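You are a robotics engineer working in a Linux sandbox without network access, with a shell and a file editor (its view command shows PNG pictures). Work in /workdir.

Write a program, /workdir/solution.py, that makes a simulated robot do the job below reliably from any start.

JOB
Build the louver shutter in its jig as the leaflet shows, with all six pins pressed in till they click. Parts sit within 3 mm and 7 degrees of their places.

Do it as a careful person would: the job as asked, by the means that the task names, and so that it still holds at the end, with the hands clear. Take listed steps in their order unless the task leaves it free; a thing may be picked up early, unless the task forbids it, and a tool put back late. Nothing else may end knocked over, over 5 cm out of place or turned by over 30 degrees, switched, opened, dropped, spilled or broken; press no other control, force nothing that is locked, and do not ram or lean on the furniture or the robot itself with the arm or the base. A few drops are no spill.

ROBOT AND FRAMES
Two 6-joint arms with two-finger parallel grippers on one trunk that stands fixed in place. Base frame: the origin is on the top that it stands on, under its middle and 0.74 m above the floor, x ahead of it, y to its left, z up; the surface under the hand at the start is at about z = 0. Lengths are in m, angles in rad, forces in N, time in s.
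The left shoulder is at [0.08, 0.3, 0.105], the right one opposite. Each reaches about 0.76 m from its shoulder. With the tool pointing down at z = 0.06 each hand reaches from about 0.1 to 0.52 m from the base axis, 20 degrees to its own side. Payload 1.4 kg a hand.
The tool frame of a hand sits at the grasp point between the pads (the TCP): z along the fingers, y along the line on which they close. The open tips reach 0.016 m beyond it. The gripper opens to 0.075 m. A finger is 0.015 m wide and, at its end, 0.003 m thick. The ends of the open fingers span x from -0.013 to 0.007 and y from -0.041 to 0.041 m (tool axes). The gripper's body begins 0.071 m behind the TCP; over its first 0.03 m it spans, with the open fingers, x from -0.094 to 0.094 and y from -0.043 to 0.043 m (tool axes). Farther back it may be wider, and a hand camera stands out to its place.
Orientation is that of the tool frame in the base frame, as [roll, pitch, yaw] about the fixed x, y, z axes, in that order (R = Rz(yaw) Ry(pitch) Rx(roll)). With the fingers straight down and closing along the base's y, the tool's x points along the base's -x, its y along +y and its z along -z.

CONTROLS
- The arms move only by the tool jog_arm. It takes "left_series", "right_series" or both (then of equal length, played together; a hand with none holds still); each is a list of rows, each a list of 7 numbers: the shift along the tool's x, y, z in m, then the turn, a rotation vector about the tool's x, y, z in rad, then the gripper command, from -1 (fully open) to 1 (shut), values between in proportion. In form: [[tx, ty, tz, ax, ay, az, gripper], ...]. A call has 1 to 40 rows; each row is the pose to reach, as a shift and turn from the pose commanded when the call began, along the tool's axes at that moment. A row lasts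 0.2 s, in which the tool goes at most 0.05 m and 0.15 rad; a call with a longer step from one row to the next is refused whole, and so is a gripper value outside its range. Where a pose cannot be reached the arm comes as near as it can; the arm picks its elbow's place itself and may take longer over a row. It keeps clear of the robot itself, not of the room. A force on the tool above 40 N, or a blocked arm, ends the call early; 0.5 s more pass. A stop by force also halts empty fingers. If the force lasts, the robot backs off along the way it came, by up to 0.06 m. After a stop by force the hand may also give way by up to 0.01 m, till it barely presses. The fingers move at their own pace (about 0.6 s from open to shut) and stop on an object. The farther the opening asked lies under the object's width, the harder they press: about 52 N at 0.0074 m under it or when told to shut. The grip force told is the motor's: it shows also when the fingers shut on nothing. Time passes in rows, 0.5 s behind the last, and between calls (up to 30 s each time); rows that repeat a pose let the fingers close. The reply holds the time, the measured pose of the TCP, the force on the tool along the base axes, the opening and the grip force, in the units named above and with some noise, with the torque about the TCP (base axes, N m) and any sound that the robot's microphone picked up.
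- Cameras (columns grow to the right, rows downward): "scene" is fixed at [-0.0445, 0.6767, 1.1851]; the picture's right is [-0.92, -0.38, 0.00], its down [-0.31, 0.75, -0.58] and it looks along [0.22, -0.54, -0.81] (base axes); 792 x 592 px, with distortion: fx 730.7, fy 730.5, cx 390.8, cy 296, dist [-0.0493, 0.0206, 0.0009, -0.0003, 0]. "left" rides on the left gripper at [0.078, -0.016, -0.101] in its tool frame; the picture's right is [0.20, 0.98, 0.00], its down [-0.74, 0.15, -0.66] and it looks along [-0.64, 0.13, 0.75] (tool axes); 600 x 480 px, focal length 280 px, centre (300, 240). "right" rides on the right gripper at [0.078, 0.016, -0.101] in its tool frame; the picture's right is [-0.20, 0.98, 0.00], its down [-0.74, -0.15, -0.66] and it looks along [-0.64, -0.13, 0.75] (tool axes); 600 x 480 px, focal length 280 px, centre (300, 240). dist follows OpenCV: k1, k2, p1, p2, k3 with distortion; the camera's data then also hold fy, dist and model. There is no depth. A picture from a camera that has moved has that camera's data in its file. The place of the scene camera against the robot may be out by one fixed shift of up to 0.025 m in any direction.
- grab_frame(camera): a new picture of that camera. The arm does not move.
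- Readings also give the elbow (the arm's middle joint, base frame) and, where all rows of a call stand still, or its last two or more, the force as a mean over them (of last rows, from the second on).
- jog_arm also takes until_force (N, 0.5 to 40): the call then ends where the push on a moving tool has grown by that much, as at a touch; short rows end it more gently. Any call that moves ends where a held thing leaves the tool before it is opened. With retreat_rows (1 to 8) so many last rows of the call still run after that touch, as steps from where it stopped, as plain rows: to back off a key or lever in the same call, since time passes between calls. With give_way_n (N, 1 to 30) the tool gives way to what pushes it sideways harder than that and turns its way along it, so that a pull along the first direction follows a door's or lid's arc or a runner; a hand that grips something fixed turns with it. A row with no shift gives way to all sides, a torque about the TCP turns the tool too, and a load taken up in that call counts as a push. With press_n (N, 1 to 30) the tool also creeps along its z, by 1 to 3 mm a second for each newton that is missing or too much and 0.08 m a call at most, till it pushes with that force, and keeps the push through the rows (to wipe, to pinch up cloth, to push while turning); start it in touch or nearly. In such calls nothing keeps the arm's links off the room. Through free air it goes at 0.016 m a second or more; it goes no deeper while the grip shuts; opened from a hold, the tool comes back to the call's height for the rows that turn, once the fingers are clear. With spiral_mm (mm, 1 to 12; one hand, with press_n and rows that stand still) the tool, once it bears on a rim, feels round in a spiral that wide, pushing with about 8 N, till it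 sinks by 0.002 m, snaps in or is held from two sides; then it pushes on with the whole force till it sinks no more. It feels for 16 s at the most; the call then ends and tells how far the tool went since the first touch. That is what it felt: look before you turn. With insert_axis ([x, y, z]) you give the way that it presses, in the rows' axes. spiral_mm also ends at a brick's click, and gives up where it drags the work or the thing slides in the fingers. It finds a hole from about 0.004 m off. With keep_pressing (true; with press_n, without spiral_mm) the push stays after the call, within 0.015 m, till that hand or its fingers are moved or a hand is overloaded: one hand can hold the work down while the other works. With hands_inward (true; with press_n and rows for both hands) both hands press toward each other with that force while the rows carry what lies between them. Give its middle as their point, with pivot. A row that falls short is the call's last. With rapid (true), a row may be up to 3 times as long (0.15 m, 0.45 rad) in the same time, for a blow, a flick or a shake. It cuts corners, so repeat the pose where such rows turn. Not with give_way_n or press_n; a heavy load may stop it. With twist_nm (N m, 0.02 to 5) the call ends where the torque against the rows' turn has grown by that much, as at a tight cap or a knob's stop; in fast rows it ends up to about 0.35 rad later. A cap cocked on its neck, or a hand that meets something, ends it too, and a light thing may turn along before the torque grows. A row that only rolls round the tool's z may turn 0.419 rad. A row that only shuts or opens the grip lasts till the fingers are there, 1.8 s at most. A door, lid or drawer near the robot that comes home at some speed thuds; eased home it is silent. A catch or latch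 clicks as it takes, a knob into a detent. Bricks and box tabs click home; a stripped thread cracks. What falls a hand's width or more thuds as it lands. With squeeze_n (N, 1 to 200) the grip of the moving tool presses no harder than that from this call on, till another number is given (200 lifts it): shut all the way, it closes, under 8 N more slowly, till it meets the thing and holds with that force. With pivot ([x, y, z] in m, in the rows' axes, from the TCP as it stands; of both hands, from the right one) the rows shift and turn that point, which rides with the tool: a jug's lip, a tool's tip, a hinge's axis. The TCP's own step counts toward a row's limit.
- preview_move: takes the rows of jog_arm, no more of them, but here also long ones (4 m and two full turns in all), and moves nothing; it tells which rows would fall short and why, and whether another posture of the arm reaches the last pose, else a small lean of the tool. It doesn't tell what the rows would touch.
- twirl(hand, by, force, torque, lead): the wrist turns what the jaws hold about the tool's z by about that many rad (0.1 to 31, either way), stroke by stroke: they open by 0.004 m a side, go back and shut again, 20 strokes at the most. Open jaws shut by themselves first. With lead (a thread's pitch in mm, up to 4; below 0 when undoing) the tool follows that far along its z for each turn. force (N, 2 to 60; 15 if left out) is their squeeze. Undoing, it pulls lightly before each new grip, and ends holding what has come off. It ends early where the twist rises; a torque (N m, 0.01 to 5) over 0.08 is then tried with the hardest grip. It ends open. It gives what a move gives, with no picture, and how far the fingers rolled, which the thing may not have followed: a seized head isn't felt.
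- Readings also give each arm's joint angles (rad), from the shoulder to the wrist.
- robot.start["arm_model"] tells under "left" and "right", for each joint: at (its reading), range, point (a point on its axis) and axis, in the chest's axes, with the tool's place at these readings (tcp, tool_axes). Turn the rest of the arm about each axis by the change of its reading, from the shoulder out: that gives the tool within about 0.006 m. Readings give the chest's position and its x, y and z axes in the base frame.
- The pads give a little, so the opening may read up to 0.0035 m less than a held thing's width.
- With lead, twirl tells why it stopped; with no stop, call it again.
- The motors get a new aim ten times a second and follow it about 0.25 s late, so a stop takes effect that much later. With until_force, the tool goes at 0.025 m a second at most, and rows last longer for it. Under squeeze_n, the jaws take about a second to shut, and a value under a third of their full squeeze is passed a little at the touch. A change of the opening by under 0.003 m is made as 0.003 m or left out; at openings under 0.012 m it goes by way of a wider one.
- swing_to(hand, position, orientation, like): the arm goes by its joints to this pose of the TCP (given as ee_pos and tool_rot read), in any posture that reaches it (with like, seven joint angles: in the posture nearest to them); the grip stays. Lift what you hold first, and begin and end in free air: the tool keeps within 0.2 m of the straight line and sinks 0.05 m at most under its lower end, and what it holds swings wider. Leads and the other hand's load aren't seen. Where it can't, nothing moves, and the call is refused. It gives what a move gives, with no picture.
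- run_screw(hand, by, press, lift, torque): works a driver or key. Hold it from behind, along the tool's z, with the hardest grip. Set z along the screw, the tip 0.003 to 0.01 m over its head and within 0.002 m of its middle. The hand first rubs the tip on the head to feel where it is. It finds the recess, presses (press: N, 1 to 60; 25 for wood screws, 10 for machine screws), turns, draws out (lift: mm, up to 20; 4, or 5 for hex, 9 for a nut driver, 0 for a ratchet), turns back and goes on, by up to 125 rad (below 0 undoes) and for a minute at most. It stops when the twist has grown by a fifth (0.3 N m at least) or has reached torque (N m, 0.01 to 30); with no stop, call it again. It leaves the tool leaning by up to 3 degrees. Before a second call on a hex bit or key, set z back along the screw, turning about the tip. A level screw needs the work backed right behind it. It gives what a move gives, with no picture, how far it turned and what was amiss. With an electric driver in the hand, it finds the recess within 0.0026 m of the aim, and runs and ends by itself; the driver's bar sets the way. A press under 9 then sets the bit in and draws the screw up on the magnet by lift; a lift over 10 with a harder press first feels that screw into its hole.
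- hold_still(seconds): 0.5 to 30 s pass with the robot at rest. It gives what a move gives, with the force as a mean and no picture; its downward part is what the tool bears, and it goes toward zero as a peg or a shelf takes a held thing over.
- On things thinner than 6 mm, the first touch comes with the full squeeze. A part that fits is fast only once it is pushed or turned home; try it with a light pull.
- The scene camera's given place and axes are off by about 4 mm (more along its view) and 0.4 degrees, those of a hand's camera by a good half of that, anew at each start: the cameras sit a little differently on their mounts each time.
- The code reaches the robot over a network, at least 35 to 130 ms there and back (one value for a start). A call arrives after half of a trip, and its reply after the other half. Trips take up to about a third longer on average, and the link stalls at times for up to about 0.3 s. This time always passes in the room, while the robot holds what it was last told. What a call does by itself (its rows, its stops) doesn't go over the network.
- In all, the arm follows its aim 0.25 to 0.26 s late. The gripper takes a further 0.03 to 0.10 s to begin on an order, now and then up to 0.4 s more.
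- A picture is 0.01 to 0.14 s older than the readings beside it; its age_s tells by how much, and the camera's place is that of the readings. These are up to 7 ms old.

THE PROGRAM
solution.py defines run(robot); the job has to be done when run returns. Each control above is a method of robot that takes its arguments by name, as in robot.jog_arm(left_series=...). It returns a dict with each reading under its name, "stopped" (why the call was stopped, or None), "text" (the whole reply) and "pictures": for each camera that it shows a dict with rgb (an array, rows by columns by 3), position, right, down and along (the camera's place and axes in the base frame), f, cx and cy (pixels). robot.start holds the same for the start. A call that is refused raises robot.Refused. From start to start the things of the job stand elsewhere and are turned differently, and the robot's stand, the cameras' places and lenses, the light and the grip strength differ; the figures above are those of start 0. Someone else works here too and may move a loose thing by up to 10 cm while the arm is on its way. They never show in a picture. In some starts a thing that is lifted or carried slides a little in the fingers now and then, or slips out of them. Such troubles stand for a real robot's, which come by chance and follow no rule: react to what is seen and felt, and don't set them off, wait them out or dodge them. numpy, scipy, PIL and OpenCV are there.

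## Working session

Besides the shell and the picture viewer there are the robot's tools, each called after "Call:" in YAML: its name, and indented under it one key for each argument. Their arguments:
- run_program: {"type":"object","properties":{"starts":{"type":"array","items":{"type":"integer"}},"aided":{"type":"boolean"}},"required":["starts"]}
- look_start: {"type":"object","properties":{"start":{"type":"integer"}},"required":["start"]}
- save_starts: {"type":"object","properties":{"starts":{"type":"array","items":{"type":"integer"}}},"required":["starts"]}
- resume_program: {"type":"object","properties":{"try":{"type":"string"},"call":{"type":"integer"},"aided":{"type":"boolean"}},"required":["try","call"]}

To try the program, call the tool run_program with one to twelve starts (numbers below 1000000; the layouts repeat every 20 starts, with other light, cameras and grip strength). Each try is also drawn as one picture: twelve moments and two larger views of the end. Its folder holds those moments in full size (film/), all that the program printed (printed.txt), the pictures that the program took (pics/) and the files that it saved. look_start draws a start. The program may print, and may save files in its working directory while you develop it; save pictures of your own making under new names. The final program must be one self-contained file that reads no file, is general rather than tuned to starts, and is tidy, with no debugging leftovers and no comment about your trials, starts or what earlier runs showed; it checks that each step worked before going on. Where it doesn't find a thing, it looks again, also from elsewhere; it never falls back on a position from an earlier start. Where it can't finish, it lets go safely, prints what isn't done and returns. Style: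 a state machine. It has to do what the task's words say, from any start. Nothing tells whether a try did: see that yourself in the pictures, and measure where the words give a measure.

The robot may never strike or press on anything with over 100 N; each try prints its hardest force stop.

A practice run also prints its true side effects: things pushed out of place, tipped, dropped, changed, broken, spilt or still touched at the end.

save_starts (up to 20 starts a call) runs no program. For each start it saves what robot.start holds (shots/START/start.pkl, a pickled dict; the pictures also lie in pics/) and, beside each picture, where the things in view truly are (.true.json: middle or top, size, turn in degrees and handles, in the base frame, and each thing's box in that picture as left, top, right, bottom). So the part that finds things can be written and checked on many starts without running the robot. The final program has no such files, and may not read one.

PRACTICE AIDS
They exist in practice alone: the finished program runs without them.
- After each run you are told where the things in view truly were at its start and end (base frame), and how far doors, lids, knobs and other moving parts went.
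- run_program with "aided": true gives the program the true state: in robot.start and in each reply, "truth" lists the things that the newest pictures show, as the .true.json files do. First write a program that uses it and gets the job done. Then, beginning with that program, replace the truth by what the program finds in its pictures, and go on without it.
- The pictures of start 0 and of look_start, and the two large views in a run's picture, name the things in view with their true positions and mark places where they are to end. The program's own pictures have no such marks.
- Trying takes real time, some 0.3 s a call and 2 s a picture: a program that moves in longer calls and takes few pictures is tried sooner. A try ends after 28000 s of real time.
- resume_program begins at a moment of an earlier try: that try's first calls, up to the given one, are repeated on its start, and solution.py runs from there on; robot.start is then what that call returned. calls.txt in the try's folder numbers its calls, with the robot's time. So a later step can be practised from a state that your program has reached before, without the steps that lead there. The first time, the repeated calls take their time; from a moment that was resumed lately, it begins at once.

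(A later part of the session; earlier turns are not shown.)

```bash
cd /workdir && cat src/d_chain.py src/e_arm.py
```

```text
# ---------------------------------------------------------------- kinematics

def turns(axis, angles):
    cross, angles = np.cross(np.eye(3), axis), np.asarray(angles)[..., None, None]
    return np.eye(3) + np.sin(angles) * cross + (1 - np.cos(angles)) * (cross @ cross)


def turned(axis, angles, vectors):
    return (turns(axis, angles) @ np.asarray(vectors)[..., None])[..., 0]


def angle_about(axis, u, v):
    return np.arctan2(np.cross(u, v) @ axis, np.sum(u * v, -1) - (u @ axis) * (v @ axis))


class Chain:
    """An arm of a yaw joint, three parallel pitch joints, a wrist yaw and a roll, in the base frame."""

    # Distances that the camera, the middle of the hand and the wrist have to keep.
    FROM_UPPER_ARM, FROM_MAST = np.array([0.068, 0.12, 0.068]), np.array([0.065, 0.11, 0.075])

    def __init__(self, model, chest, camera):
        self.balls = np.array([camera + (0.005, 0, -0.014), (-0.015, 0, -0.057), (0, 0, -0.18)])
        joints = [k for k, (low, high) in enumerate(model["range"]) if high > low]
        self.home, self.limits = np.array(model["at"])[joints], np.array(model["range"])[joints]
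        self.points = apply(chest, np.array(model["point"])[joints])
        self.axes = unit(np.array(model["axis"])[joints] @ chest[:3, :3].T)
        self.tool = chest @ pose(model["tcp"], Rotation.from_matrix(np.transpose(model["tool_axes"])).as_matrix())
        self.upper = self.points[2] - self.points[1]
        self.wrist = self.points[5] + self.axes[5] * ((self.points[4] - self.points[5]) @ self.axes[5])

    def forward(self, q):
        """The tool's pose, and the points and axes of the joints."""
        T, points, axes = np.eye(4), [], []
        for point, axis, angle in zip(self.points, self.axes, q - self.home):
            points.append(apply(T, point))
            axes.append(T[:3, :3] @ axis)
            T = T @ about(point, np.r_[0, 0, 0, angle * axis])
        return T @ self.tool, np.array(points), np.array(axes)

    def solve(self, T):
        """Joint angles for one pose or a stack of them, and how far the arm is from being stretched out."""
        p, a, n = self.points, self.axes, self.axes[1]
        G = T @ inverse(self.tool)
        wrist = G[..., :3, :3] @ self.wrist + G[..., :3, 3] - p[0]
        yaw = angle_about(a[0], self.wrist - p[0], wrist)
        wrist, R = turned(a[0], -yaw, wrist) + p[0], turns(a[0], -yaw) @ G[..., :3, :3]
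        pitch = angle_about(n, np.cross(n, a[5]), np.cross(n, R @ a[5]))
        span = wrist + turned(n, pitch, p[3] - self.wrist) - p[1]
        upper, fore = self.upper, p[3] - p[2]
        cosine = (np.sum(span ** 2, -1) - upper @ upper - fore @ fore) / (2 * np.linalg.norm(upper) * np.linalg.norm(fore))
        elbow = np.arccos(np.clip(cosine, -1, 1)) - angle_about(n, upper, fore)
        shoulder = angle_about(n, upper + turned(n, elbow, fore), span)
        R = turns(n, -pitch) @ R
        swivel = angle_about(a[4], a[5], R @ a[5])
        roll = angle_about(a[5], a[4], turned(a[4], -swivel, R @ a[4]))
        q = self.home + np.stack([yaw, shoulder, elbow, pitch - shoulder - elbow, swivel, roll], -1)
        middle = self.limits.mean(1)
        q = (q - middle + np.pi) % (2 * np.pi) - np.pi + middle
        return q, 4 * (0.985 - np.abs(cosine))

    def margin(self, q):
        """How far the joints are from their limits and, a centimetre counting as 0.1, the hand from the robot's body."""
        balls, room = apply(self.tool, self.balls), []
        for k in range(5, -1, -1):
            balls = turned(self.axes[k], (q - self.home)[..., k, None], balls - self.points[k]) + self.points[k]
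            if k == 2:
                along = np.clip((balls - self.points[1]) @ self.upper / (self.upper @ self.upper), 0, 1)
                room.append(np.linalg.norm(balls - self.points[1] - along[..., None] * self.upper, axis=-1) - self.FROM_UPPER_ARM)
        room.append(np.linalg.norm(balls[..., :2], axis=-1) - self.FROM_MAST)
        return np.concatenate([q - self.limits[:, 0], self.limits[:, 1] - q, 10 * room[0], 10 * room[1]], -1).min(-1)


class Calibration:
    """A Kalman filter for where an arm stands and how its tool truly lies against its readings.

    The state holds six values each for: the stand, the tool on its flange, the joints' offsets,
    their sag under the hand's weight, and their slack, which is new after every move."""

    SLACK = np.array([2.3, 0.6, 0.6, 0.8, 0.8, 0.8]) * 1e-3

    def __init__(self, chain, stand, q):
        self.chain, self.stand, self.q = chain, stand, q
        self.state, self.shunned = np.zeros(30), []
        deviation = np.r_[0.05, 0.05, 0.005, 0.009, 0.009, 0.04, np.repeat([0.0006, 0.002, 0.005, 0.05, 0.02, 0.06], 3), self.SLACK]
        self.covariance = np.diag(deviation ** 2)

    def follow(self, q, strained=False):
        self.q = q
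        self.state[24:] = self.covariance[24:] = self.covariance[:, 24:] = 0
        self.covariance[24:, 24:] = np.diag((self.SLACK + 0.008 * strained) ** 2)

    @property
    def base(self):
        return about(np.zeros(3), self.state[:6]) @ self.stand

    @property
    def flange(self):
        return about(np.zeros(3), self.state[6:12])

    def levers(self, q):
        tool, points, axes = self.chain.forward(q)
        return np.sum(axes * np.cross(apply(tool, (-0.04, 0, -0.11)) - points, -Z), 1)

    def errors(self, q):
        return self.state[12:18] + self.state[18:24] * self.levers(q)

    def tool_at(self, q):
        return self.base @ self.chain.forward(q + self.errors(q))[0] @ self.flange

    def tool(self):
        return self.tool_at(self.q + self.state[24:])

    def readings_for(self, T):
        """The joint readings at which the tool truly has pose T."""
        true = self.chain.solve(inverse(self.base) @ T @ inverse(self.flange))[0]
        return true - self.errors(true - self.state[12:18])

    def posture(self, T):
        """For a pose, or each of a stack: the joints' readings, roughly, and the margin with which it is reached."""
        true, stretch = self.chain.solve(inverse(self.base) @ T @ inverse(self.flange))
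        q = true - self.errors(self.q)
        return q, np.minimum(stretch, self.chain.margin(q))

    def margin(self, T):
        return self.posture(T)[1]

    def ease(self, T):
        """Like the margin, but below zero near a limit, never over 0.35, and less for a twisted wrist."""
        q, margin = self.posture(T)
        for shunned in self.shunned:
            margin = np.minimum(margin, np.abs(q - shunned).max(-1) - 0.15)
        return np.minimum(margin - 0.05, 0.35) * (1 - 0.1 * np.abs(q[..., 5]))

    def slopes(self, pivot):
        tool, points, axes = self.chain.forward(self.q + self.errors(self.q))
        tool, points, axes = self.base @ tool, apply(self.base, points), axes @ self.base[:3, :3].T

        def turning(points, axes):
            return np.c_[np.cross(axes, pivot - points), axes].T

        def free(T):
            return np.c_[np.r_[T[:3, :3], np.zeros((3, 3))], turning(T[:3, 3], T[:3, :3].T)]

        joints = turning(points, axes)
        return np.c_[free(np.eye(4)), free(tool), joints, joints * self.levers(self.q), joints]

    def doubt(self, pivot):
        slopes = self.slopes(pivot)
        return slopes @ self.covariance @ slopes.T

    def learn(self, mount, camera, information, play=0):
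        """Takes in the pose of the hand's camera as a picture gave it."""
        noise = np.linalg.inv(information + np.linalg.inv(spread(50, 20))) + spread(0.12, 0.035) + play
        prior = self.state.copy()
        for _ in range(3):
            believed = self.tool() @ mount
            slopes = self.slopes(believed[:3, 3])
            gain = self.covariance @ slopes.T @ np.linalg.inv(slopes @ self.covariance @ slopes.T + noise)
            self.state = prior + gain @ (gap(believed, camera) + slopes @ (self.state - prior))
        self.covariance -= gain @ slopes @ self.covariance
        self.covariance = (self.covariance + self.covariance.T) / 2


# ---------------------------------------------------------------- the arms

class Trouble(Exception):
    """A step did not work out; the state machine decides what to try next."""


class Missing(Trouble):
    """A part is not where it was taken to be."""

    def __init__(self, part):
        super().__init__(f"a {part.kind} is not where it was")
        self.part = part


def read_pose(reply, side):
    return pose(reply[side + "_ee_pos"], Rotation.from_euler("xyz", reply[side + "_tool_rot"]).as_matrix())


def camera_pose(picture):
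    axes = np.c_[picture["right"], picture["down"], picture["along"]]
    return pose(picture["position"], Rotation.from_matrix(axes).as_matrix())


class Arm:
    """Moves one hand to true poses in the jig's frame, allowing for its joints' errors and friction."""

    STICTION = np.array([4, 7, 7, 14, 13, 11]) * 1e-3       # how far a command may lead a joint that stands still
    SIGNS = np.array(list(product(SIDES, repeat=6)))

    def __init__(self, robot, side, scene):
        start = robot.start
        self.robot, self.side, self.scene = robot, side, scene
        self.aim = read_pose(start, side)                   # the pose last commanded
        self.mount = inverse(self.aim) @ camera_pose(start["pictures"][side])
        self.chain = Chain(start["arm_model"][side], pose(start["chest position"], np.transpose(start["chest axes"])), self.mount[:3, 3])
        self.model = Calibration(self.chain, np.eye(4), self.chain.solve(self.aim)[0])
        self.bias = np.zeros(6)
        self.asked = self.opening = start[side + "_opening"]
        self.reply = start
        self.held, self.in_hand, self.grip = None, np.eye(4), None
        self.hand = Body("hand", hand_shape(75), pose(Z))
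        scene.append(self.hand)

    @property
    def tool(self):
        return self.model.tool()

    @property
    def others(self):
        return [body for body in self.scene if body not in (self.held, self.hand)]

    def reaches(self, T, margin=0.02):
        return self.model.margin(T) > margin

    def take_reading(self, reply, strained=False):
        self.reply, self.opening = reply, reply[self.side + "_opening"]
        self.model.follow(self.chain.solve(read_pose(reply, self.side))[0], strained)
        self.carry()

    def carry(self):
        self.hand.pose, self.hand.shape = self.tool, hand_shape(round(self.opening / MM))
        if self.held is not None:
            self.held.pose = self.tool @ self.in_hand

    def hold(self, body, in_hand):
        self.held, self.in_hand = body, in_hand
        self.carry()

    def jog(self, aims, strained=False, **options):
        """Sends commanded poses as rows, with more rows in between where a step is too long."""
        grip = float(np.clip(1 - 2 * self.asked / FULL_OPENING, -1, 1))
        steps = []
        for before, aim in zip([self.aim] + aims, aims):
            size = gap(before, aim)
            count = int(max(np.linalg.norm(size[:3]) / 0.045, np.linalg.norm(size[3:]) / 0.14)) + 1
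            steps += [between(before, aim, (k + 1) / count) for k in range(count)]
        for first in range(0, len(steps), 40):
            moves = [inverse(self.aim) @ aim for aim in steps[first:first + 40]]
            rows = [[*map(float, move[:3, 3]), *map(float, turn_of(move[:3, :3])), grip] for move in moves]
            reply = self.robot.jog_arm(**{self.side + "_series": rows}, **options)
            self.aim = steps[first + len(rows) - 1]
            self.take_reading(reply, strained)
            if reply["stopped"]:
                self.aim = read_pose(reply, self.side)
            if self.held is not None and self.opening < self.grip.width - 4 * MM:
                part, self.held = self.held, None
                raise Missing(part)
            if reply["stopped"]:
                return False
        return True

    def follow(self, path, tremor=(), **options):
        """Takes the joints along a path. A tremor, which hardly moves the tool, frees them from their friction."""
        path = np.array(path) + self.bias
        if len(tremor):
            tool, points, axes = self.chain.forward(path[-1])
            patterns = self.SIGNS * self.STICTION
            quietest = np.linalg.norm(patterns @ np.cross(axes, tool[:3, 3] - points), axis=1).argmin()
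            path += np.outer(tremor * (-1) ** np.arange(len(path)), patterns[quietest])
        return self.jog([self.chain.forward(q)[0] for q in path], **options)

    def line(self, goals, step):
        path, before = [], self.tool
        for goal in goals:
            size = gap(before, goal)
            count = int(max(np.linalg.norm(size[:3]), 0.1 * np.linalg.norm(size[3:])) / step) + 1
            steps = [between(before, goal, (k + 1) / count) for k in range(count)]
            if not np.all(self.reaches(np.array(steps), -0.02)):
                raise Trouble("a straight move is out of reach")
            path += [self.model.readings_for(T) for T in steps]
            before = goal
        return path

    def slide(self, *goals, step=0.01, **options):
        """Moves briskly in straight lines through the goals."""
        return self.follow(self.line(goals, step), **options)

    def creep(self, *goals, step=0.002, tremor=2.0, **options):
        """Moves slowly and exactly through the goals, with a tremor that dies away at the last."""
        path = self.line(goals, step)
        return self.follow(path + path[-1:] * 11, np.r_[np.full(len(path), tremor), np.linspace(tremor, 0, 12)[1:]], **options)

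    def settle(self, goal, tolerance=1.2 * MM, step=0.004):
        """Creeps to a pose in free air until the readings say that it is reached, and learns how the arm droops."""
        for _ in range(4):
            if not self.creep(goal, step=step, tremor=2.4):
                raise Trouble("the arm was stopped")
            miss = gap(self.tool, goal)
            self.bias += 0.3 * np.clip(self.model.readings_for(goal) - self.model.q, -0.006, 0.006)
            if np.linalg.norm(miss[:3]) + 0.04 * np.linalg.norm(miss[3:]) < tolerance:
                return
            self.make_sure_of(goal, 0.007)

    def outer_points(self):
        points = hand_points(round(max(self.opening, self.asked) / MM))
        if self.held is not None:
            points = np.concatenate([points, apply(self.in_hand, self.held.shape.points)])
        return points

    def way_to(self, goal):
        """A path of the joints through free air: straight, or with the shoulder raised, or bent at random."""
        start, end = self.model.q, self.model.readings_for(goal)
        count = int(max(np.linalg.norm(gap(self.tool, goal)[:3]) / 0.025, np.abs(end - start).max() / 0.1)) + 3
        random, points, others = np.random.default_rng(2), self.outer_points(), self.others
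        bends = [-lift * np.eye(6)[1] for lift in np.arange(0, 0.5, 0.05)]
        bends += [random.normal((0, -0.15, 0, 0, 0, 0), size * np.array([1, 1, 1, 1, 1, 2])) for size in np.linspace(0.1, 0.4, 150)]
        for k, bend in enumerate(bends):
            phase = np.linspace(0, np.pi, count + 1 + int(np.abs(bend).max() / 0.04))
            path = start + np.outer((1 - np.cos(phase)) / 2, end - start) + np.outer(np.minimum(1.6 * np.sin(phase), 1), bend)
            margin = self.chain.margin(path)
            if margin.min() < min(margin[0], margin[-1], 0) - 0.03:
                continue
            steps = np.array([self.model.tool_at(q) for q in path])
            room = clearance(apply_each(steps, points), others).min(1)
            slopes = [room[end] + 0.2 * np.linalg.norm(steps[:, :3, 3] - steps[end, :3, 3], axis=1) for end in (0, -1)]
            if np.all(room > np.minimum(np.minimum(*slopes), 0.025 if k < 60 else 0.014) - 0.002):
                return path[1:]
        raise Trouble("there is no free way")

    def travel(self, goal):
        if not self.reaches(goal, 0):
            raise Trouble("a pose is out of reach")
        if not self.follow(self.way_to(goal)):
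            raise Trouble("the arm was stopped on its way")
        self.make_sure_of(goal, 0.02)

    def make_sure_of(self, goal, tolerance):
        """Where the robot keeps the hand from a pose, that posture is shunned from now on."""
        if np.linalg.norm(gap(self.tool, goal)[:3]) > tolerance:
            self.model.shunned.append(self.model.readings_for(goal))
            raise Trouble("the arm falls short")

    def open_to(self, opening):
        self.asked = opening
        self.jog([self.aim] * 3)

    def let_go(self, opening):
        self.held = None
        self.open_to(opening)

    def withdraw(self, distance):
        self.slide(self.tool @ pose(distance * self.grip.away), step=0.006)

    def park(self):
        spot = np.array([-0.02, 0.43 if self.side == "left" else -0.43, 0.14])
        outward = spot - apply(self.model.base, self.chain.points[0])
        goal = pose(spot, upright(np.arctan2(outward[1], outward[0]), 0.12))
        if np.linalg.norm(gap(self.tool, goal)[:3]) > 0.03:
            self.travel(goal)

    def view_of(self, picture):
        view = View(picture, self.mount)
        view.hidden = hand_mask(view, self.opening)
        view.camera = self.tool @ self.mount
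        return view

    def snap(self):
        return self.view_of(self.robot.grab_frame(camera=self.side)["pictures"][self.side])

    def orient(self, view, landmarks, play, widen=1.0):
        """Corrects the arm's calibration by the landmarks as the view shows them; tells whether it did."""
        rest = [body for body in self.others if body not in landmarks]
        doubt = widen * (2 * self.model.doubt(view.eye) + spread(0.5, 0.15) + play)
        match = locate_camera(view, landmarks, rest, [] if self.held is None else [self.held], doubt)
        good = match.count >= 30 and match.share > 0.55
        if good:
            self.model.learn(self.mount, view.camera, match.information, play)
            self.carry()
        view.camera = self.tool @ self.mount
        return good

    def look(self, frame=None):
        """Takes a picture and orients the arm by the jig, or by the frame, which has some play in it."""
        view = self.snap()
        landmarks, play = ([body for body in self.scene if body.fixed], 0) if frame is None else ([frame], FRAME_PLAY)
        view.oriented = self.orient(view, landmarks, play) or self.orient(view, landmarks, play, 10)
        return view

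    def find_jig(self, picture):
        """Calibrates the camera on the fingers and finds the jig without knowing where it stands."""
        mount, match = locate_mount(picture, self.mount, self.opening)
        if match.share < 0.75:
            return False
        self.mount = mount
        view = self.view_of(picture)
        camera = view.camera = self.chain.forward(self.model.q)[0] @ mount
        shown = [body for body in self.scene if len(body.shape.edges)]
        tried = []
        for guess in jig_guesses(view, shown):
            view.camera = inverse(guess) @ camera
            match = locate_camera(view, shown, [], [], spread(12, 2.5))
            tried.append((match.count * match.share, match, view.camera, guess))
        _, match, camera, guess = max(tried, key=lambda t: t[0])
        if match.count < 200 or match.share < 0.7:
            return False
        self.model = Calibration(self.chain, pose(-guess[:3, 3]), self.model.q)
        self.model.learn(mount, camera, match.information)
        self.carry()
        return True
```

```bash
cd /workdir && cat src/f_plan.py
```

```text
# ---------------------------------------------------------------- grips and plans

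HALF_TURNS = np.array([np.eye(4)] + [pose(rotation=turn(np.pi * axis)) for axis in (X, Y, Z)])
SPINS = np.array([pose(rotation=turn(angle * DEG * Z)) for angle in range(0, 360, 10)])


class Grip:
    """A way to hold a part: the tool's pose in the part's frame, and the way back in the tool's own."""

    def __init__(self, place, away, width, opening, cost, spot):
        self.pose, self.away, self.width, self.opening, self.cost, self.spot = place, away, width, opening, cost, spot

    def on(self, part_pose, back=0.0):
        return part_pose @ self.pose @ pose(back * self.away)

    def turned(self, symmetry):
        return Grip(symmetry @ self.pose, self.away, self.width, self.opening, self.cost, self.spot)


def plank_grips(shape, spot, opening, depths, alongs):
    """Grips on a plank's "sides", as it is fitted, or on its "top" and bottom; earlier values are preferred."""
    quarter = int(spot == "top")
    width, height = np.roll(shape.boxes[0, 1, 1:], quarter)
    grips = []
    for (i, along), (k, depth), pitch in product(enumerate(alongs), enumerate(depths), np.arange(-3, 7) * 0.1):
        R = upright(0, pitch)
        place = pose((along * MM - TIP * R[0, 2], 0, height - depth * MM - np.min(TIP_CORNERS @ R[2])), R)
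        grips.append(Grip(pose(rotation=turn(quarter * 90 * DEG * X)) @ place, R[2], 2 * width, opening * MM,
                          0.2 * i + 0.3 * k + abs(pitch) + 2 * pitch ** 2 + quarter, spot))
    return grips


def pin_grips():
    """Grips from the side on a pin's "shank" or "head", and from the "end" on its head."""
    grips = []
    pad = np.array([finger_slice(z, 1, 0)[k] for z in np.arange(-8, 15.6, 0.5) for k in (0, 2)]) * MM
    level = pose(rotation=turn(90 * DEG * Y))
    for backward, pitch, depth in product((0, 1), np.arange(-20, 41, 10) * DEG, (5, 3.5)):
        R = upright(np.pi * backward, pitch)
        along, _, height = R @ pad.T
        lift = -depth * MM - height.min()
        at_axis, by_head = along[height + lift < 0], along[height + lift < 7.5 * MM]
        cost = 0.2 * (5 - depth) + 0.5 * abs(pitch)
        shift = 2.2 * MM - by_head.min()
        contact = 11.8 * MM - shift - at_axis.min()
        if contact > 4.5 * MM:
            grips.append(Grip(level @ pose((shift, 0, lift), R), R[2], 5.6 * MM, 14 * MM,
                              cost + 0.5 * backward + 0.1 * (9.6 - contact / MM), "shank"))
        grips.append(Grip(level @ pose((0.5 * MM - at_axis.max(), 0, lift), R), R[2], 15 * MM, 23 * MM, cost + 1.5 * (1 - backward), "head"))
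    for tilt in np.array([0, 10, 20, 30, 38, 44]) * DEG:
        R = turn(tilt * Y) @ DOWN
        point = np.array([(1 + 6 * tilt) * MM, 0, TIP])
        origin = point + R[:, 2] * (np.min((TIP_CORNERS - point) @ R[:, 2]) - 1.5 * MM)
        grips.append(Grip(inverse(pose(origin, R)), R[:, 2], 15 * MM, 24 * MM, 3 * tilt ** 2, "end"))
    return grips


class Kind:
    """What there is to know for handling one kind of part; lengths count along a seat's z."""

    def __init__(self, symmetries, grips, hover, shortfall=0.0):
        self.symmetries, self.basic_grips, self.hover, self.shortfall = symmetries, grips, hover, shortfall
        self.grips = [grip.turned(symmetry) for grip in grips for symmetry in symmetries]


KINDS = {
    "rail": Kind(HALF_TURNS, plank_grips(RAIL, "sides", 48, (13,), (-15, 0, 15, -35, 35))
                 + plank_grips(RAIL, "top", 46, (13,), (0, -35, 35)), 0.045),
    "slat": Kind(HALF_TURNS, plank_grips(SLAT, "sides", 22, (9, 6), (-15, 0, 15, -35, 35))
                 + plank_grips(SLAT, "top", 43, (4,), (0, -25, 25, -45, 45)), 0.068, 0.023),
    "strip": Kind(HALF_TURNS, plank_grips(STRIP, "sides", 46, (6,), (0, -20, 20, -45, 45))
                  + plank_grips(STRIP, "top", 24, (12,), (0, -50, 50)), 0.03),
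    "pin": Kind(SPINS, pin_grips(), 0.035),
}


def hand_room(tools, opening, bodies):
    """How far the hand stays from the bodies at the tightest of the poses."""
    return clearance(apply_each(np.array(tools), hand_points(round(opening / MM))), bodies).min()


def obstacles(arm, part):
    return [body for body in arm.scene if body.kind != "hand" and body is not part]


def shortfall(arm, part, seat, in_hand, width):
    """How far before its seat a part has to be let go for the hand to stay clear; None if too far."""
    for short in np.r_[np.arange(0, KINDS[part.kind].shortfall, 3 * MM), KINDS[part.kind].shortfall]:
        if hand_room([seat @ pose(short * Z) @ inverse(in_hand)], width, obstacles(arm, part)) > (0.5 * MM if short else -0.5 * MM):
            return short
    return None


def berth(arm, part, seat, in_hand, width):
    """The cost of fitting a part as it lies in a hand, and its pose in the hand as the seat has it."""
    kind = KINDS[part.kind]
    grips = kind.symmetries @ inverse(in_hand)
    ease = np.minimum(*(arm.model.ease(seat @ pose(height * Z) @ grips) for height in (0, kind.hover)))
    ease[(seat @ grips)[:, 2, 2] > -0.55] = -1
    for k in np.argsort(-ease)[:6]:
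        short = shortfall(arm, part, seat, inverse(grips[k]), width) if ease[k] > 0 else None
        if short is not None:
            return 3 * (0.35 - ease[k]) + 10 * short, inverse(grips[k])
    return np.inf, None


def fitting_grips(arm, part, seat):
    """The grips with which an arm could fit a part, the cheapest first."""
    found = []
    for grip in sorted((g for g in KINDS[part.kind].basic_grips if g.spot in ("sides", "end")), key=lambda g: g.cost):
        if len(found) < 8:
            cost = berth(arm, part, seat, inverse(grip.pose), grip.width)[0]
            found += [(cost + grip.cost, grip)] if cost < np.inf else []
    return sorted(found, key=lambda f: f[0])


def pick_grips(arm, part):
    """The grips with which an arm reaches a resting part from above, each with its cost, the cheapest first."""
    grips = [grip for grip in KINDS[part.kind].grips if part.pose[2, :3] @ grip.pose[:3, 2] < -0.65]
    if not grips:
        return []
    tools = np.array([[grip.on(part.pose, back) for grip in grips] for back in (0, 0.035)])
    ease = arm.model.ease(tools).min(0)
    costs = np.array([grip.cost for grip in grips]) + 3 * (0.35 - ease) + 2 * np.abs(tools[0, :, 2, 1])
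    return [(costs[k], grips[k]) for k in np.argsort(costs) if ease[k] > 0]


def pick_room(arm, part, grip):
    tools = [shifted(grip.on(part.pose, back * MM), 2 * MM * Z) for back in (0, 7, 15, 30)]
    return hand_room(tools, grip.opening, obstacles(arm, part))


def plan_pick(arms, parts, seat):
    """The part, arm and grip with which a seat is filled most easily, handovers included."""
    final = {arm: min([cost for cost, _ in fitting_grips(arm, parts[0], seat)] + [9]) for arm in arms}
    options = []
    for part, (arm, other) in product(parts, (arms, arms[::-1])):
        for cost, grip in pick_grips(arm, part):
            passed = {"shank": 1 + final[other], "head": 1.5 + final[arm]}.get(grip.spot, min(1 + final[other], 2 + final[arm]))
            cost += part.doubt
            options.append((cost + (0 if grip.spot == "sides" else passed), cost, passed, part, arm, grip))
    best, plan = np.inf, None
    for least, cost, passed, part, arm, grip in sorted(options, key=lambda o: o[0]):
        if least >= best:
            break
        room = pick_room(arm, part, grip)
        if room > 1.2 * MM:
            direct = berth(arm, part, seat, inverse(grip.pose), grip.width)[0] if grip.spot == "sides" else np.inf
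            cost += min(direct, passed) + 0.4 * max(4 - room / MM, 0)
            if cost < best:
                best, plan = cost, (part, arm, grip)
    if plan is None:
        raise Trouble("no hand gets at the " + parts[0].kind)
    return plan


def room_between_hands(giver, grip):
    """The least gap between the hands while a grip takes over what the giver holds."""
    giving, part = pose(Z), pose(Z) @ giver.in_hand
    closed = [Body("hand", hand_shape(round(width / MM)), T) for width, T in ((giver.grip.width, giving), (grip.width, grip.on(part)))]
    coming = hand_room([grip.on(part, back * MM) for back in (0, 12, 35)], grip.opening, closed[:1])
    if coming < 2 * MM:
        return coming
    return min(coming, hand_room([giving @ pose(back * MM * giver.grip.away) for back in (0, 12, 35)], giver.grip.opening, closed[1:]))


def meeting(giver, taker, options):
    """The best of the taker's grips, and a pose in the air at which both hands reach the part at ease."""
    random = np.random.default_rng(1)
    middle = apply(giver.model.base, (0.27, 0, 0.16))
    giving = np.array([inverse(giver.in_hand) @ pose(back * giver.grip.away) for back in (0, 0.05)])

    def score(places, chosen):
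        total = -2 * places[:, 2, 3] - 0.25 * np.array([options[k][0] for k in chosen])
        taking = np.array([[grip.on(np.eye(4), back) for _, grip in options] for back in (0, 0.06)])[:, chosen]
        ease = []
        for arm, tools in ((giver, places @ giving[:, None]), (taker, places @ taking)):
            ease.append(arm.model.ease(tools).min(0))
            lowest = apply_each(tools[0], HAND_CORNERS)[..., 2].min(1)
            total += 0.12 * -(tools[0] @ arm.mount)[:, 2, 2] - 10 * np.maximum(0.085 - lowest, 0)
        return total + ease[0] + ease[1] + np.where(np.minimum(*ease) > 0.03, 0, 3 * np.minimum(*ease) - 1), np.minimum(*ease)

    count = 4000
    places = poses(middle + random.uniform(-1, 1, (count, 3)) * (0.07, 0.1, 0.05), Rotation.random(count, random_state=1).as_matrix())
    chosen = random.integers(len(options), size=count)
    for size in (0.3, 0.15, 0.07):
        order = np.argsort(-score(places, chosen)[0])[:30]
        order = np.r_[order, np.repeat(order, 30)]
        nudge = size * random.normal(size=(len(order), 6)) * (np.arange(len(order)) >= 30)[:, None]
        places = poses(np.clip(places[order, :3, 3] + 0.1 * nudge[:, :3], middle - (0.09, 0.14, 0.06), middle + (0.09, 0.14, 0.07)),
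                       Rotation.from_rotvec(nudge[:, 3:]).as_matrix() @ places[order, :3, :3])
        chosen = chosen[order]
    total, ease = score(places, chosen)
    around = obstacles(giver, giver.held)
    for k in np.argsort(-total)[:150]:
        grip = options[chosen[k]][1]
        tools = [grip.on(places[k], back) for back in (0, 0.06)] + list(places[k] @ giving)
        if ease[k] > 0.03 and min(hand_room(tools, 0.03, around), clearance(apply(places[k], giver.held.shape.points), around).min()) > 0.02:
            return grip, places[k]
    return None


def plan_pass(giver, taker, seat):
    """A handover after which the taker can fit the part, or else one that lets the giver take it anew."""
    kind = KINDS[giver.held.kind]
    relays = [(grip.cost, grip) for grip in kind.basic_grips if grip.spot in ("sides", "shank") and grip.cost < 0.45]
    for wanted in (fitting_grips(taker, giver.held, seat), relays):
        options = []
        for (cost, basic), symmetry in product(wanted, kind.symmetries[::max(len(kind.symmetries) // 12, 1)]):
            grip = basic.turned(symmetry)
            room = room_between_hands(giver, grip) if cost < wanted[0][0] + 1 else 0
            crossed = 1 - abs((giver.in_hand @ grip.pose)[1, 1]) if giver.held.kind == "pin" else 1
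            if room > 2 * MM:
                options.append((cost + 0.5 * max(4.5 - room / MM, 0) + 0.05 * max(10 - room / MM, 0) - 0.5 * crossed, grip))
        plan = meeting(giver, taker, sorted(options, key=lambda o: o[0])[:16]) if options else None
        if plan is not None:
            return plan
    return None


def vantage(arms, targets, weights, reach):
    """The arm and pose from which a camera has most of the weighted targets in view within a range."""
    random = np.random.default_rng(int(1e6 * weights.sum()))
    count, best = 500, (0, None, None)
    spots = targets[random.choice(len(targets), count, p=weights / weights.sum())]
    for arm in arms:
        spots[:, 2] = np.maximum(reach * random.uniform(0.3, 0.45, count), 0.085)
        places = spots + random.normal(size=(count, 3)) * (0.05, 0.05, 0)
        outward = places - apply(arm.model.base, arm.chain.points[0])
        yaws = np.arctan2(outward[:, 1], outward[:, 0]) + random.normal(0, 0.6, count)
        tools = poses(places, [upright(yaw, pitch) for yaw, pitch in zip(yaws, random.uniform(-0.35, 0.6, count))])
        view = arm.view_of(arm.robot.start["pictures"][arm.side])
        for tool in tools[arm.model.ease(tools) > 0.05]:
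            view.camera = tool @ arm.mount
            sight = targets - view.eye
            distance = np.linalg.norm(sight, axis=1)
            gain = np.sum(weights * view.shows(view.project(targets), 25) * (distance < reach) * -sight[:, 2] / distance)
            if gain > best[0] and hand_room([tool], arm.opening, obstacles(arm, None)) > 0.025:
                best = gain, arm, tool
    return best[1:]
```

```bash
cd /workdir && cat src/g_skills.py src/h_machine.py
```

```text
# ---------------------------------------------------------------- skills

def refine(arm, view, body, covariance, pivot=None, least=0.6):
    """Moves a body to where the view shows it; tells whether it was found."""
    others = [other for other in arm.scene if other is not body]
    if body is arm.held and body.shape.hulls:
        view = copy(view)
        view.hidden = np.zeros_like(view.hidden)
    else:
        others.remove(arm.hand)
    match = locate_body(view, body, others, covariance, pivot)
    found = match.count >= 15 and match.share >= least
    if found:
        body.pose = match.motion @ body.pose
        if body is arm.held:
            arm.hold(body, inverse(arm.tool) @ body.pose)
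    return found


def check_held(arm, view, loose=1.0):
    """Measures how the held part lies in the fingers, also if it has slid there."""
    tool = arm.tool
    pivot = arm.held.pose[:3, 3] if arm.held.kind == "pin" else tool[:3, 3]
    for loose, least in ((loose, 0.7), (4, 0.65), (10, 0.65)):
        covariance = spread((2 * min(loose, 4), 0.3, 1.2 * min(loose, 4)), (0.3, 1.5 * loose, 0.3), tool[:3, :3])
        if refine(arm, view, arm.held, covariance, pivot, least):
            return True
    return False


def look_at_frame(arm, frame):
    """A picture by which the frame, with all that is fitted in it, is brought up to date."""
    view, before = arm.look(frame), frame.pose
    if view.oriented and refine(arm, view, frame, FRAME_PLAY):
        for body in arm.scene:
            if body.fitted:
                body.pose = frame.pose @ inverse(before) @ body.pose
    return view


def squared(in_hand, grip, kind):
    """A part's pose in the hand once the pads have squared it and brought it to the middle."""
    R, middle = in_hand[:3, :3], in_hand[:3, 3]
    if kind == "pin":
        return pose(middle * (1, 0, 1), turn(np.cross(R[:, 2], unit(R[:, 2] * (1, 0, 1)))) @ R)
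    face = R @ grip.pose[:3, 1]
    return pose(middle * (1, 0, 1), turn(np.cross(face, Y)) @ R)


def close_on(arm, part, grip):
    """Shuts the fingers and makes sure by their opening that they hold the part."""
    arm.grip = grip
    arm.open_to(0)
    if not -3.5 * MM < arm.opening - grip.width < 1.5 * MM:
        arm.let_go(grip.opening)
        arm.withdraw(0.035)
        raise Trouble(f"the fingers missed the {part.kind}")
    arm.hold(part, squared(inverse(arm.tool) @ part.pose, grip, part.kind))


def sight(arm, part, loose):
    """Looks for a resting part where it is taken to lie, and then a little way round."""
    view = arm.look()
    for loose, least in ((loose, 0.72), (3, 0.72), (7, 0.75)):
        tilt = (3, 3, 4 * loose) if part.kind == "pin" else (0.6 * loose, 0.3 * loose, 0.6 * loose)
        axes = None if part.kind == "pin" else part.pose[:3, :3]
        covariance = spread((1.5 * loose, 1.5 * loose, 0.3 + 0.2 * loose), 0.01) + spread(0.01, tilt, axes)
        if refine(arm, view, part, covariance, least=least):
            return
    raise Missing(part)


def pick_up(arm, part, grip):
    """Takes a resting part; tells whether it did, which it does not if the part lay otherwise than planned for."""
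    planned, arm.asked, arm.grip = part.pose, grip.opening, grip
    arm.travel(grip.on(part.pose, 0.03))
    sight(arm, part, 1.3)
    change = gap(planned, part.pose)
    if np.linalg.norm(change[:3]) + 0.05 * np.linalg.norm(change[3:]) > 12 * MM or pick_room(arm, part, grip) < 0.5 * MM:
        return False
    if part.kind != "rail" and grip.opening - grip.width < 16 * MM:
        arm.settle(grip.on(part.pose, 0.013))
        sight(arm, part, 0.6)
    arm.creep(grip.on(part.pose), step=0.003)
    close_on(arm, part, grip)
    arm.slide(shifted(arm.tool, 0.04 * Z), step=0.006)
    check_held(arm, arm.look())
    return True


def hand_over(giver, taker, grip, place):
    part = giver.held
    giver.travel(place @ inverse(giver.in_hand))
    check_held(giver, giver.look(), 0.5)
    taker.asked, taker.grip = grip.opening, grip
    taker.travel(grip.on(part.pose, 0.045))
    seen = refine(taker, taker.look(), part, spread(2, 1))
    taker.settle(grip.on(part.pose, 0.016))
    if not refine(taker, taker.snap(), part, spread(1.2 if seen else 3, 0.7)):
        taker.withdraw(0.04)
        raise Trouble(f"the {taker.side} camera does not show the {part.kind} in the other hand")
    taker.creep(grip.on(part.pose), step=0.003)
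    close_on(taker, part, grip)
    giver.let_go(giver.grip.opening)
    giver.withdraw(0.045)
    giver.park()
    taker.jog([taker.aim])


class Fitting:
    """Brings what an arm holds to a seat in the frame; offsets are in mm along the seat's axes."""

    def __init__(self, arm, frame, seat):
        self.arm, self.frame, self.seat, self.part = arm, frame, seat, arm.held

    def goal(self, x, y, z, tilt=0.0):
        return self.frame.pose @ self.seat @ place(x, y, z, turn(-tilt * DEG * Y)) @ inverse(self.arm.in_hand)

    def offset(self, point=(0, 0, 0)):
        return apply(inverse(self.frame.pose @ self.seat) @ self.part.pose, np.array(point) * MM) / MM

    def check(self, loose):
        if not check_held(self.arm, look_at_frame(self.arm, self.frame), loose):
            raise Trouble(f"the {self.part.kind} is not to be seen in the hand")

    def approach(self, x, y, far, near, tilt=0.0):
        self.arm.travel(self.goal(x, y, far, tilt))
        self.check(0.7)
        self.arm.settle(self.goal(x, y, near, tilt))
        self.check(0.4)

    def push(self, *offsets, step=0.0015):
        return self.arm.creep(*(self.goal(*offset) for offset in offsets), step=step, strained=True)

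    def back_out(self, height, reason):
        self.arm.slide(self.arm.tool @ pose(height * MM * (self.arm.in_hand[:3, 2])), step=0.004)
        raise Trouble(reason)

    def rail(self):
        self.approach(0, 0, 45, 31)
        self.push((0, 0, 29), (0, 0, 17))
        if self.offset()[2] > 20.5:
            self.back_out(15, "the rail does not enter its pockets")
        self.push((0, 0, -2), step=0.002)
        self.arm.let_go(0.04)
        self.arm.withdraw(0.04)

    def slat(self):
        """The near end goes into its groove first and is drawn against its back; then the far end comes down."""
        short = shortfall(self.arm, self.part, self.frame.pose @ self.seat, self.arm.in_hand, self.arm.grip.width) / MM
        near = -np.sign(self.arm.in_hand[0, 0])
        self.approach(1.5 * near, -1, 68, 50, 5 * near)
        self.push((1.5 * near, -1, 48, 5 * near), (1.5 * near, -0.8, 33, 5 * near), (-8 * near, -1, 33, 5 * near))
        self.push((-7 * near, -1, max(short, 23)), step=0.001)
        self.check(1.5)
        if max(self.offset((end, 0, 0))[2] for end in (-76, 76)) > 29.5:
            self.back_out(30, "the slat does not enter its grooves")
        if short < 20:
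            self.push((0, 0, 20), (0, 0, short), step=0.002)
        self.arm.let_go(0.012)
        self.arm.withdraw(0.03)

    def strip(self):
        """It comes down a little outside and slides in against the frame's end rails."""
        out = np.sign(self.seat[:3, 3] @ self.seat[:3, 1])
        self.approach(0, 3 * out, 25, 9)
        self.push((0, 3 * out, 1), (0, -1.5 * out, 0.5), (0, -1.5 * out, -1), step=0.001)
        self.arm.let_go(0.04)
        self.arm.slide(shifted(self.arm.tool, 0.03 * Z), step=0.005)

    def pin(self):
        self.approach(0, 0, 35, 20)
        self.push((0, 0, 18), (0, 0, 9))
        if self.offset()[2] > 12.5:
            self.back_out(12, "the pin does not enter its hole")
        self.push((0, 0, 2))
        self.push((0, 0, -3))
        self.arm.let_go(0.022)
        self.arm.withdraw(0.025)


# ---------------------------------------------------------------- the state machine

class Job:
    def __init__(self, kind, seat, name):
        self.kind, self.seat, self.name = kind, seat, name
        self.part, self.done, self.tries = None, False, 0


class Builder:
    """Each state is a method that does one step and returns the next state."""

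    TOUR = ((0.3, 0.0, 0.0, 0.05, 0.0), (0.24, 0.45, 0.7, 0.0, 0.0), (0.36, 0.7, -0.5, 0.3, 0.0),
            (0.42, 0.85, 0.0, 0.75, 0.0), (0.34, 0.3, 0.2, 0.2, 0.6), (0.28, 0.1, -0.3, 0.1, -0.45))

    def __init__(self, robot):
        self.robot, self.scene = robot, kit()
        self.frame = self.scene[1]
        self.arms = [Arm(robot, side, self.scene) for side in ("left", "right")]
        self.jobs = [Job("rail", RAIL_SEAT, "middle rail")]
        for kind, seats in (("slat", SLAT_SEATS), ("strip", STRIP_SEATS), ("pin", PIN_SEATS)):
            self.jobs += [Job(kind, seat, f"{kind} {k + 1}") for k, seat in enumerate(seats)]
        self.job = self.plan = self.trouble = None

    @property
    def seat(self):
        return self.frame.pose @ self.job.seat

    @property
    def holder(self):
        return next((arm for arm in self.arms if arm.held is not None), None)

    def other(self, arm):
        return self.arms[1 - self.arms.index(arm)]

    def loose(self, kind):
        return [body for body in self.scene if body.kind == kind and not body.fitted]

    def run(self, state):
        while state is not None:
            try:
                state = state()
            except (Trouble, self.robot.Refused) as trouble:
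                self.trouble, state = trouble, self.recover

    def find_jig(self):
        for arm in self.arms:
            if not arm.find_jig(self.robot.start["pictures"][arm.side]):
                raise Trouble("the jig is not to be seen")
        return self.calibrate

    def calibrate(self):
        """Each arm looks at the jig from a few postures, well above it, and learns its own errors."""
        for arm, inward in zip(self.arms, (-1, 1)):
            for radius, bearing, roll, pitch, lean in self.TOUR:
                R = turn(inward * bearing * Z)
                T = pose(arm.chain.points[0] * (1, 1, 0) + radius * R[:, 0] + 0.14 * Z,
                         R @ turn(inward * lean * X) @ upright(inward * roll, pitch))
                arm.travel(arm.model.base @ T)
                arm.look()
            arm.park()
        return self.choose

    def choose(self):
        self.job = next((job for job in self.jobs if not job.done), None)
        if self.job is None:
            return self.finish
        parts = self.loose(self.job.kind)
        if not parts:
            return self.search
        self.plan = plan_pick(self.arms, parts if self.job.kind == "pin" else parts[:1], self.seat)
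        return self.fetch

    def search(self):
        grid = np.array(list(product(np.arange(-0.14, 0.3, 0.02), np.arange(-0.54, -0.18, 0.02), [0.02])))
        weights = np.ones(len(grid))
        for _ in range(8):
            arm, tool = vantage(self.arms, grid, weights, 0.27)
            self.other(arm).park()
            arm.asked = FULL_OPENING
            arm.travel(tool)
            view = arm.look()
            weights[view.shows(view.project(grid), 20) & (np.linalg.norm(grid - view.eye, axis=1) < 0.27)] *= 0.15
            around = obstacles(arm, None)
            for head in round_spots(view, around, 10):
                share, found = fit_pin(view, head, around)
                if share > 0.7 and all(np.linalg.norm(found[:3, 3] - pin.pose[:3, 3]) > 12 * MM for pin in self.scene if pin.kind == "pin"):
                    self.scene.append(Body("pin", PIN, found))
                    self.scene[-1].doubt = 10 * max(0.9 - share, 0)
            if sum(pin.doubt < 0.8 for pin in self.scene if pin.kind == "pin") >= 6:
                break
        return self.choose

    def fetch(self):
        part, arm, grip = self.plan
        self.other(arm).park()
        return self.route if pick_up(arm, part, grip) else self.choose

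    def route(self):
        arm = self.holder
        in_hand = berth(arm, arm.held, self.seat, arm.in_hand, arm.grip.width)[1]
        if in_hand is not None:
            arm.hold(arm.held, in_hand)
            return self.fit
        self.plan = plan_pass(arm, self.other(arm), self.seat)
        if self.plan is None:
            raise Trouble("no handover")
        return self.hand_over

    def hand_over(self):
        giver = self.holder
        self.other(giver).park()
        hand_over(giver, self.other(giver), *self.plan)
        return self.route

    def fit(self):
        arm = self.holder
        self.job.part = arm.held
        getattr(Fitting(arm, self.frame, self.job.seat), self.job.kind)()
        self.job.part.fitted = True
        self.plan = arm
        return self.check

    def check(self):
        arm, part = self.plan, self.job.part
        if self.job.kind == "slat":
            for lean, back in ((15, 0.02), (35, 0.04)):
                T = pose(self.seat[:3, 3] + (-0.015, -back, 0.075), turn(lean * DEG * X) @ DOWN)
                if arm.reaches(T):
                    arm.travel(T)
                    break
            part.pose = between(part.pose, self.seat, 0.6)
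        view = look_at_frame(arm, self.frame)
        refine(arm, view, part, spread((1, 1, 6 if self.job.kind == "slat" else 2), 1, self.seat[:3, :3]))
        self.job.done = True
        return self.choose

    def recover(self):
        print("trouble:", self.trouble)
        if self.job is None:
            return None
        self.job.tries += 1
        if self.job.tries > 3:
            return None
        if isinstance(self.trouble, Missing):
            if self.trouble.part.kind != "pin":
                return None
            self.scene.remove(self.trouble.part)
        return self.choose if self.holder is None else self.route

    def finish(self):
        for arm in self.arms:
            arm.park()


def run(robot):
    builder = Builder(robot)
    builder.run(builder.find_jig)
```

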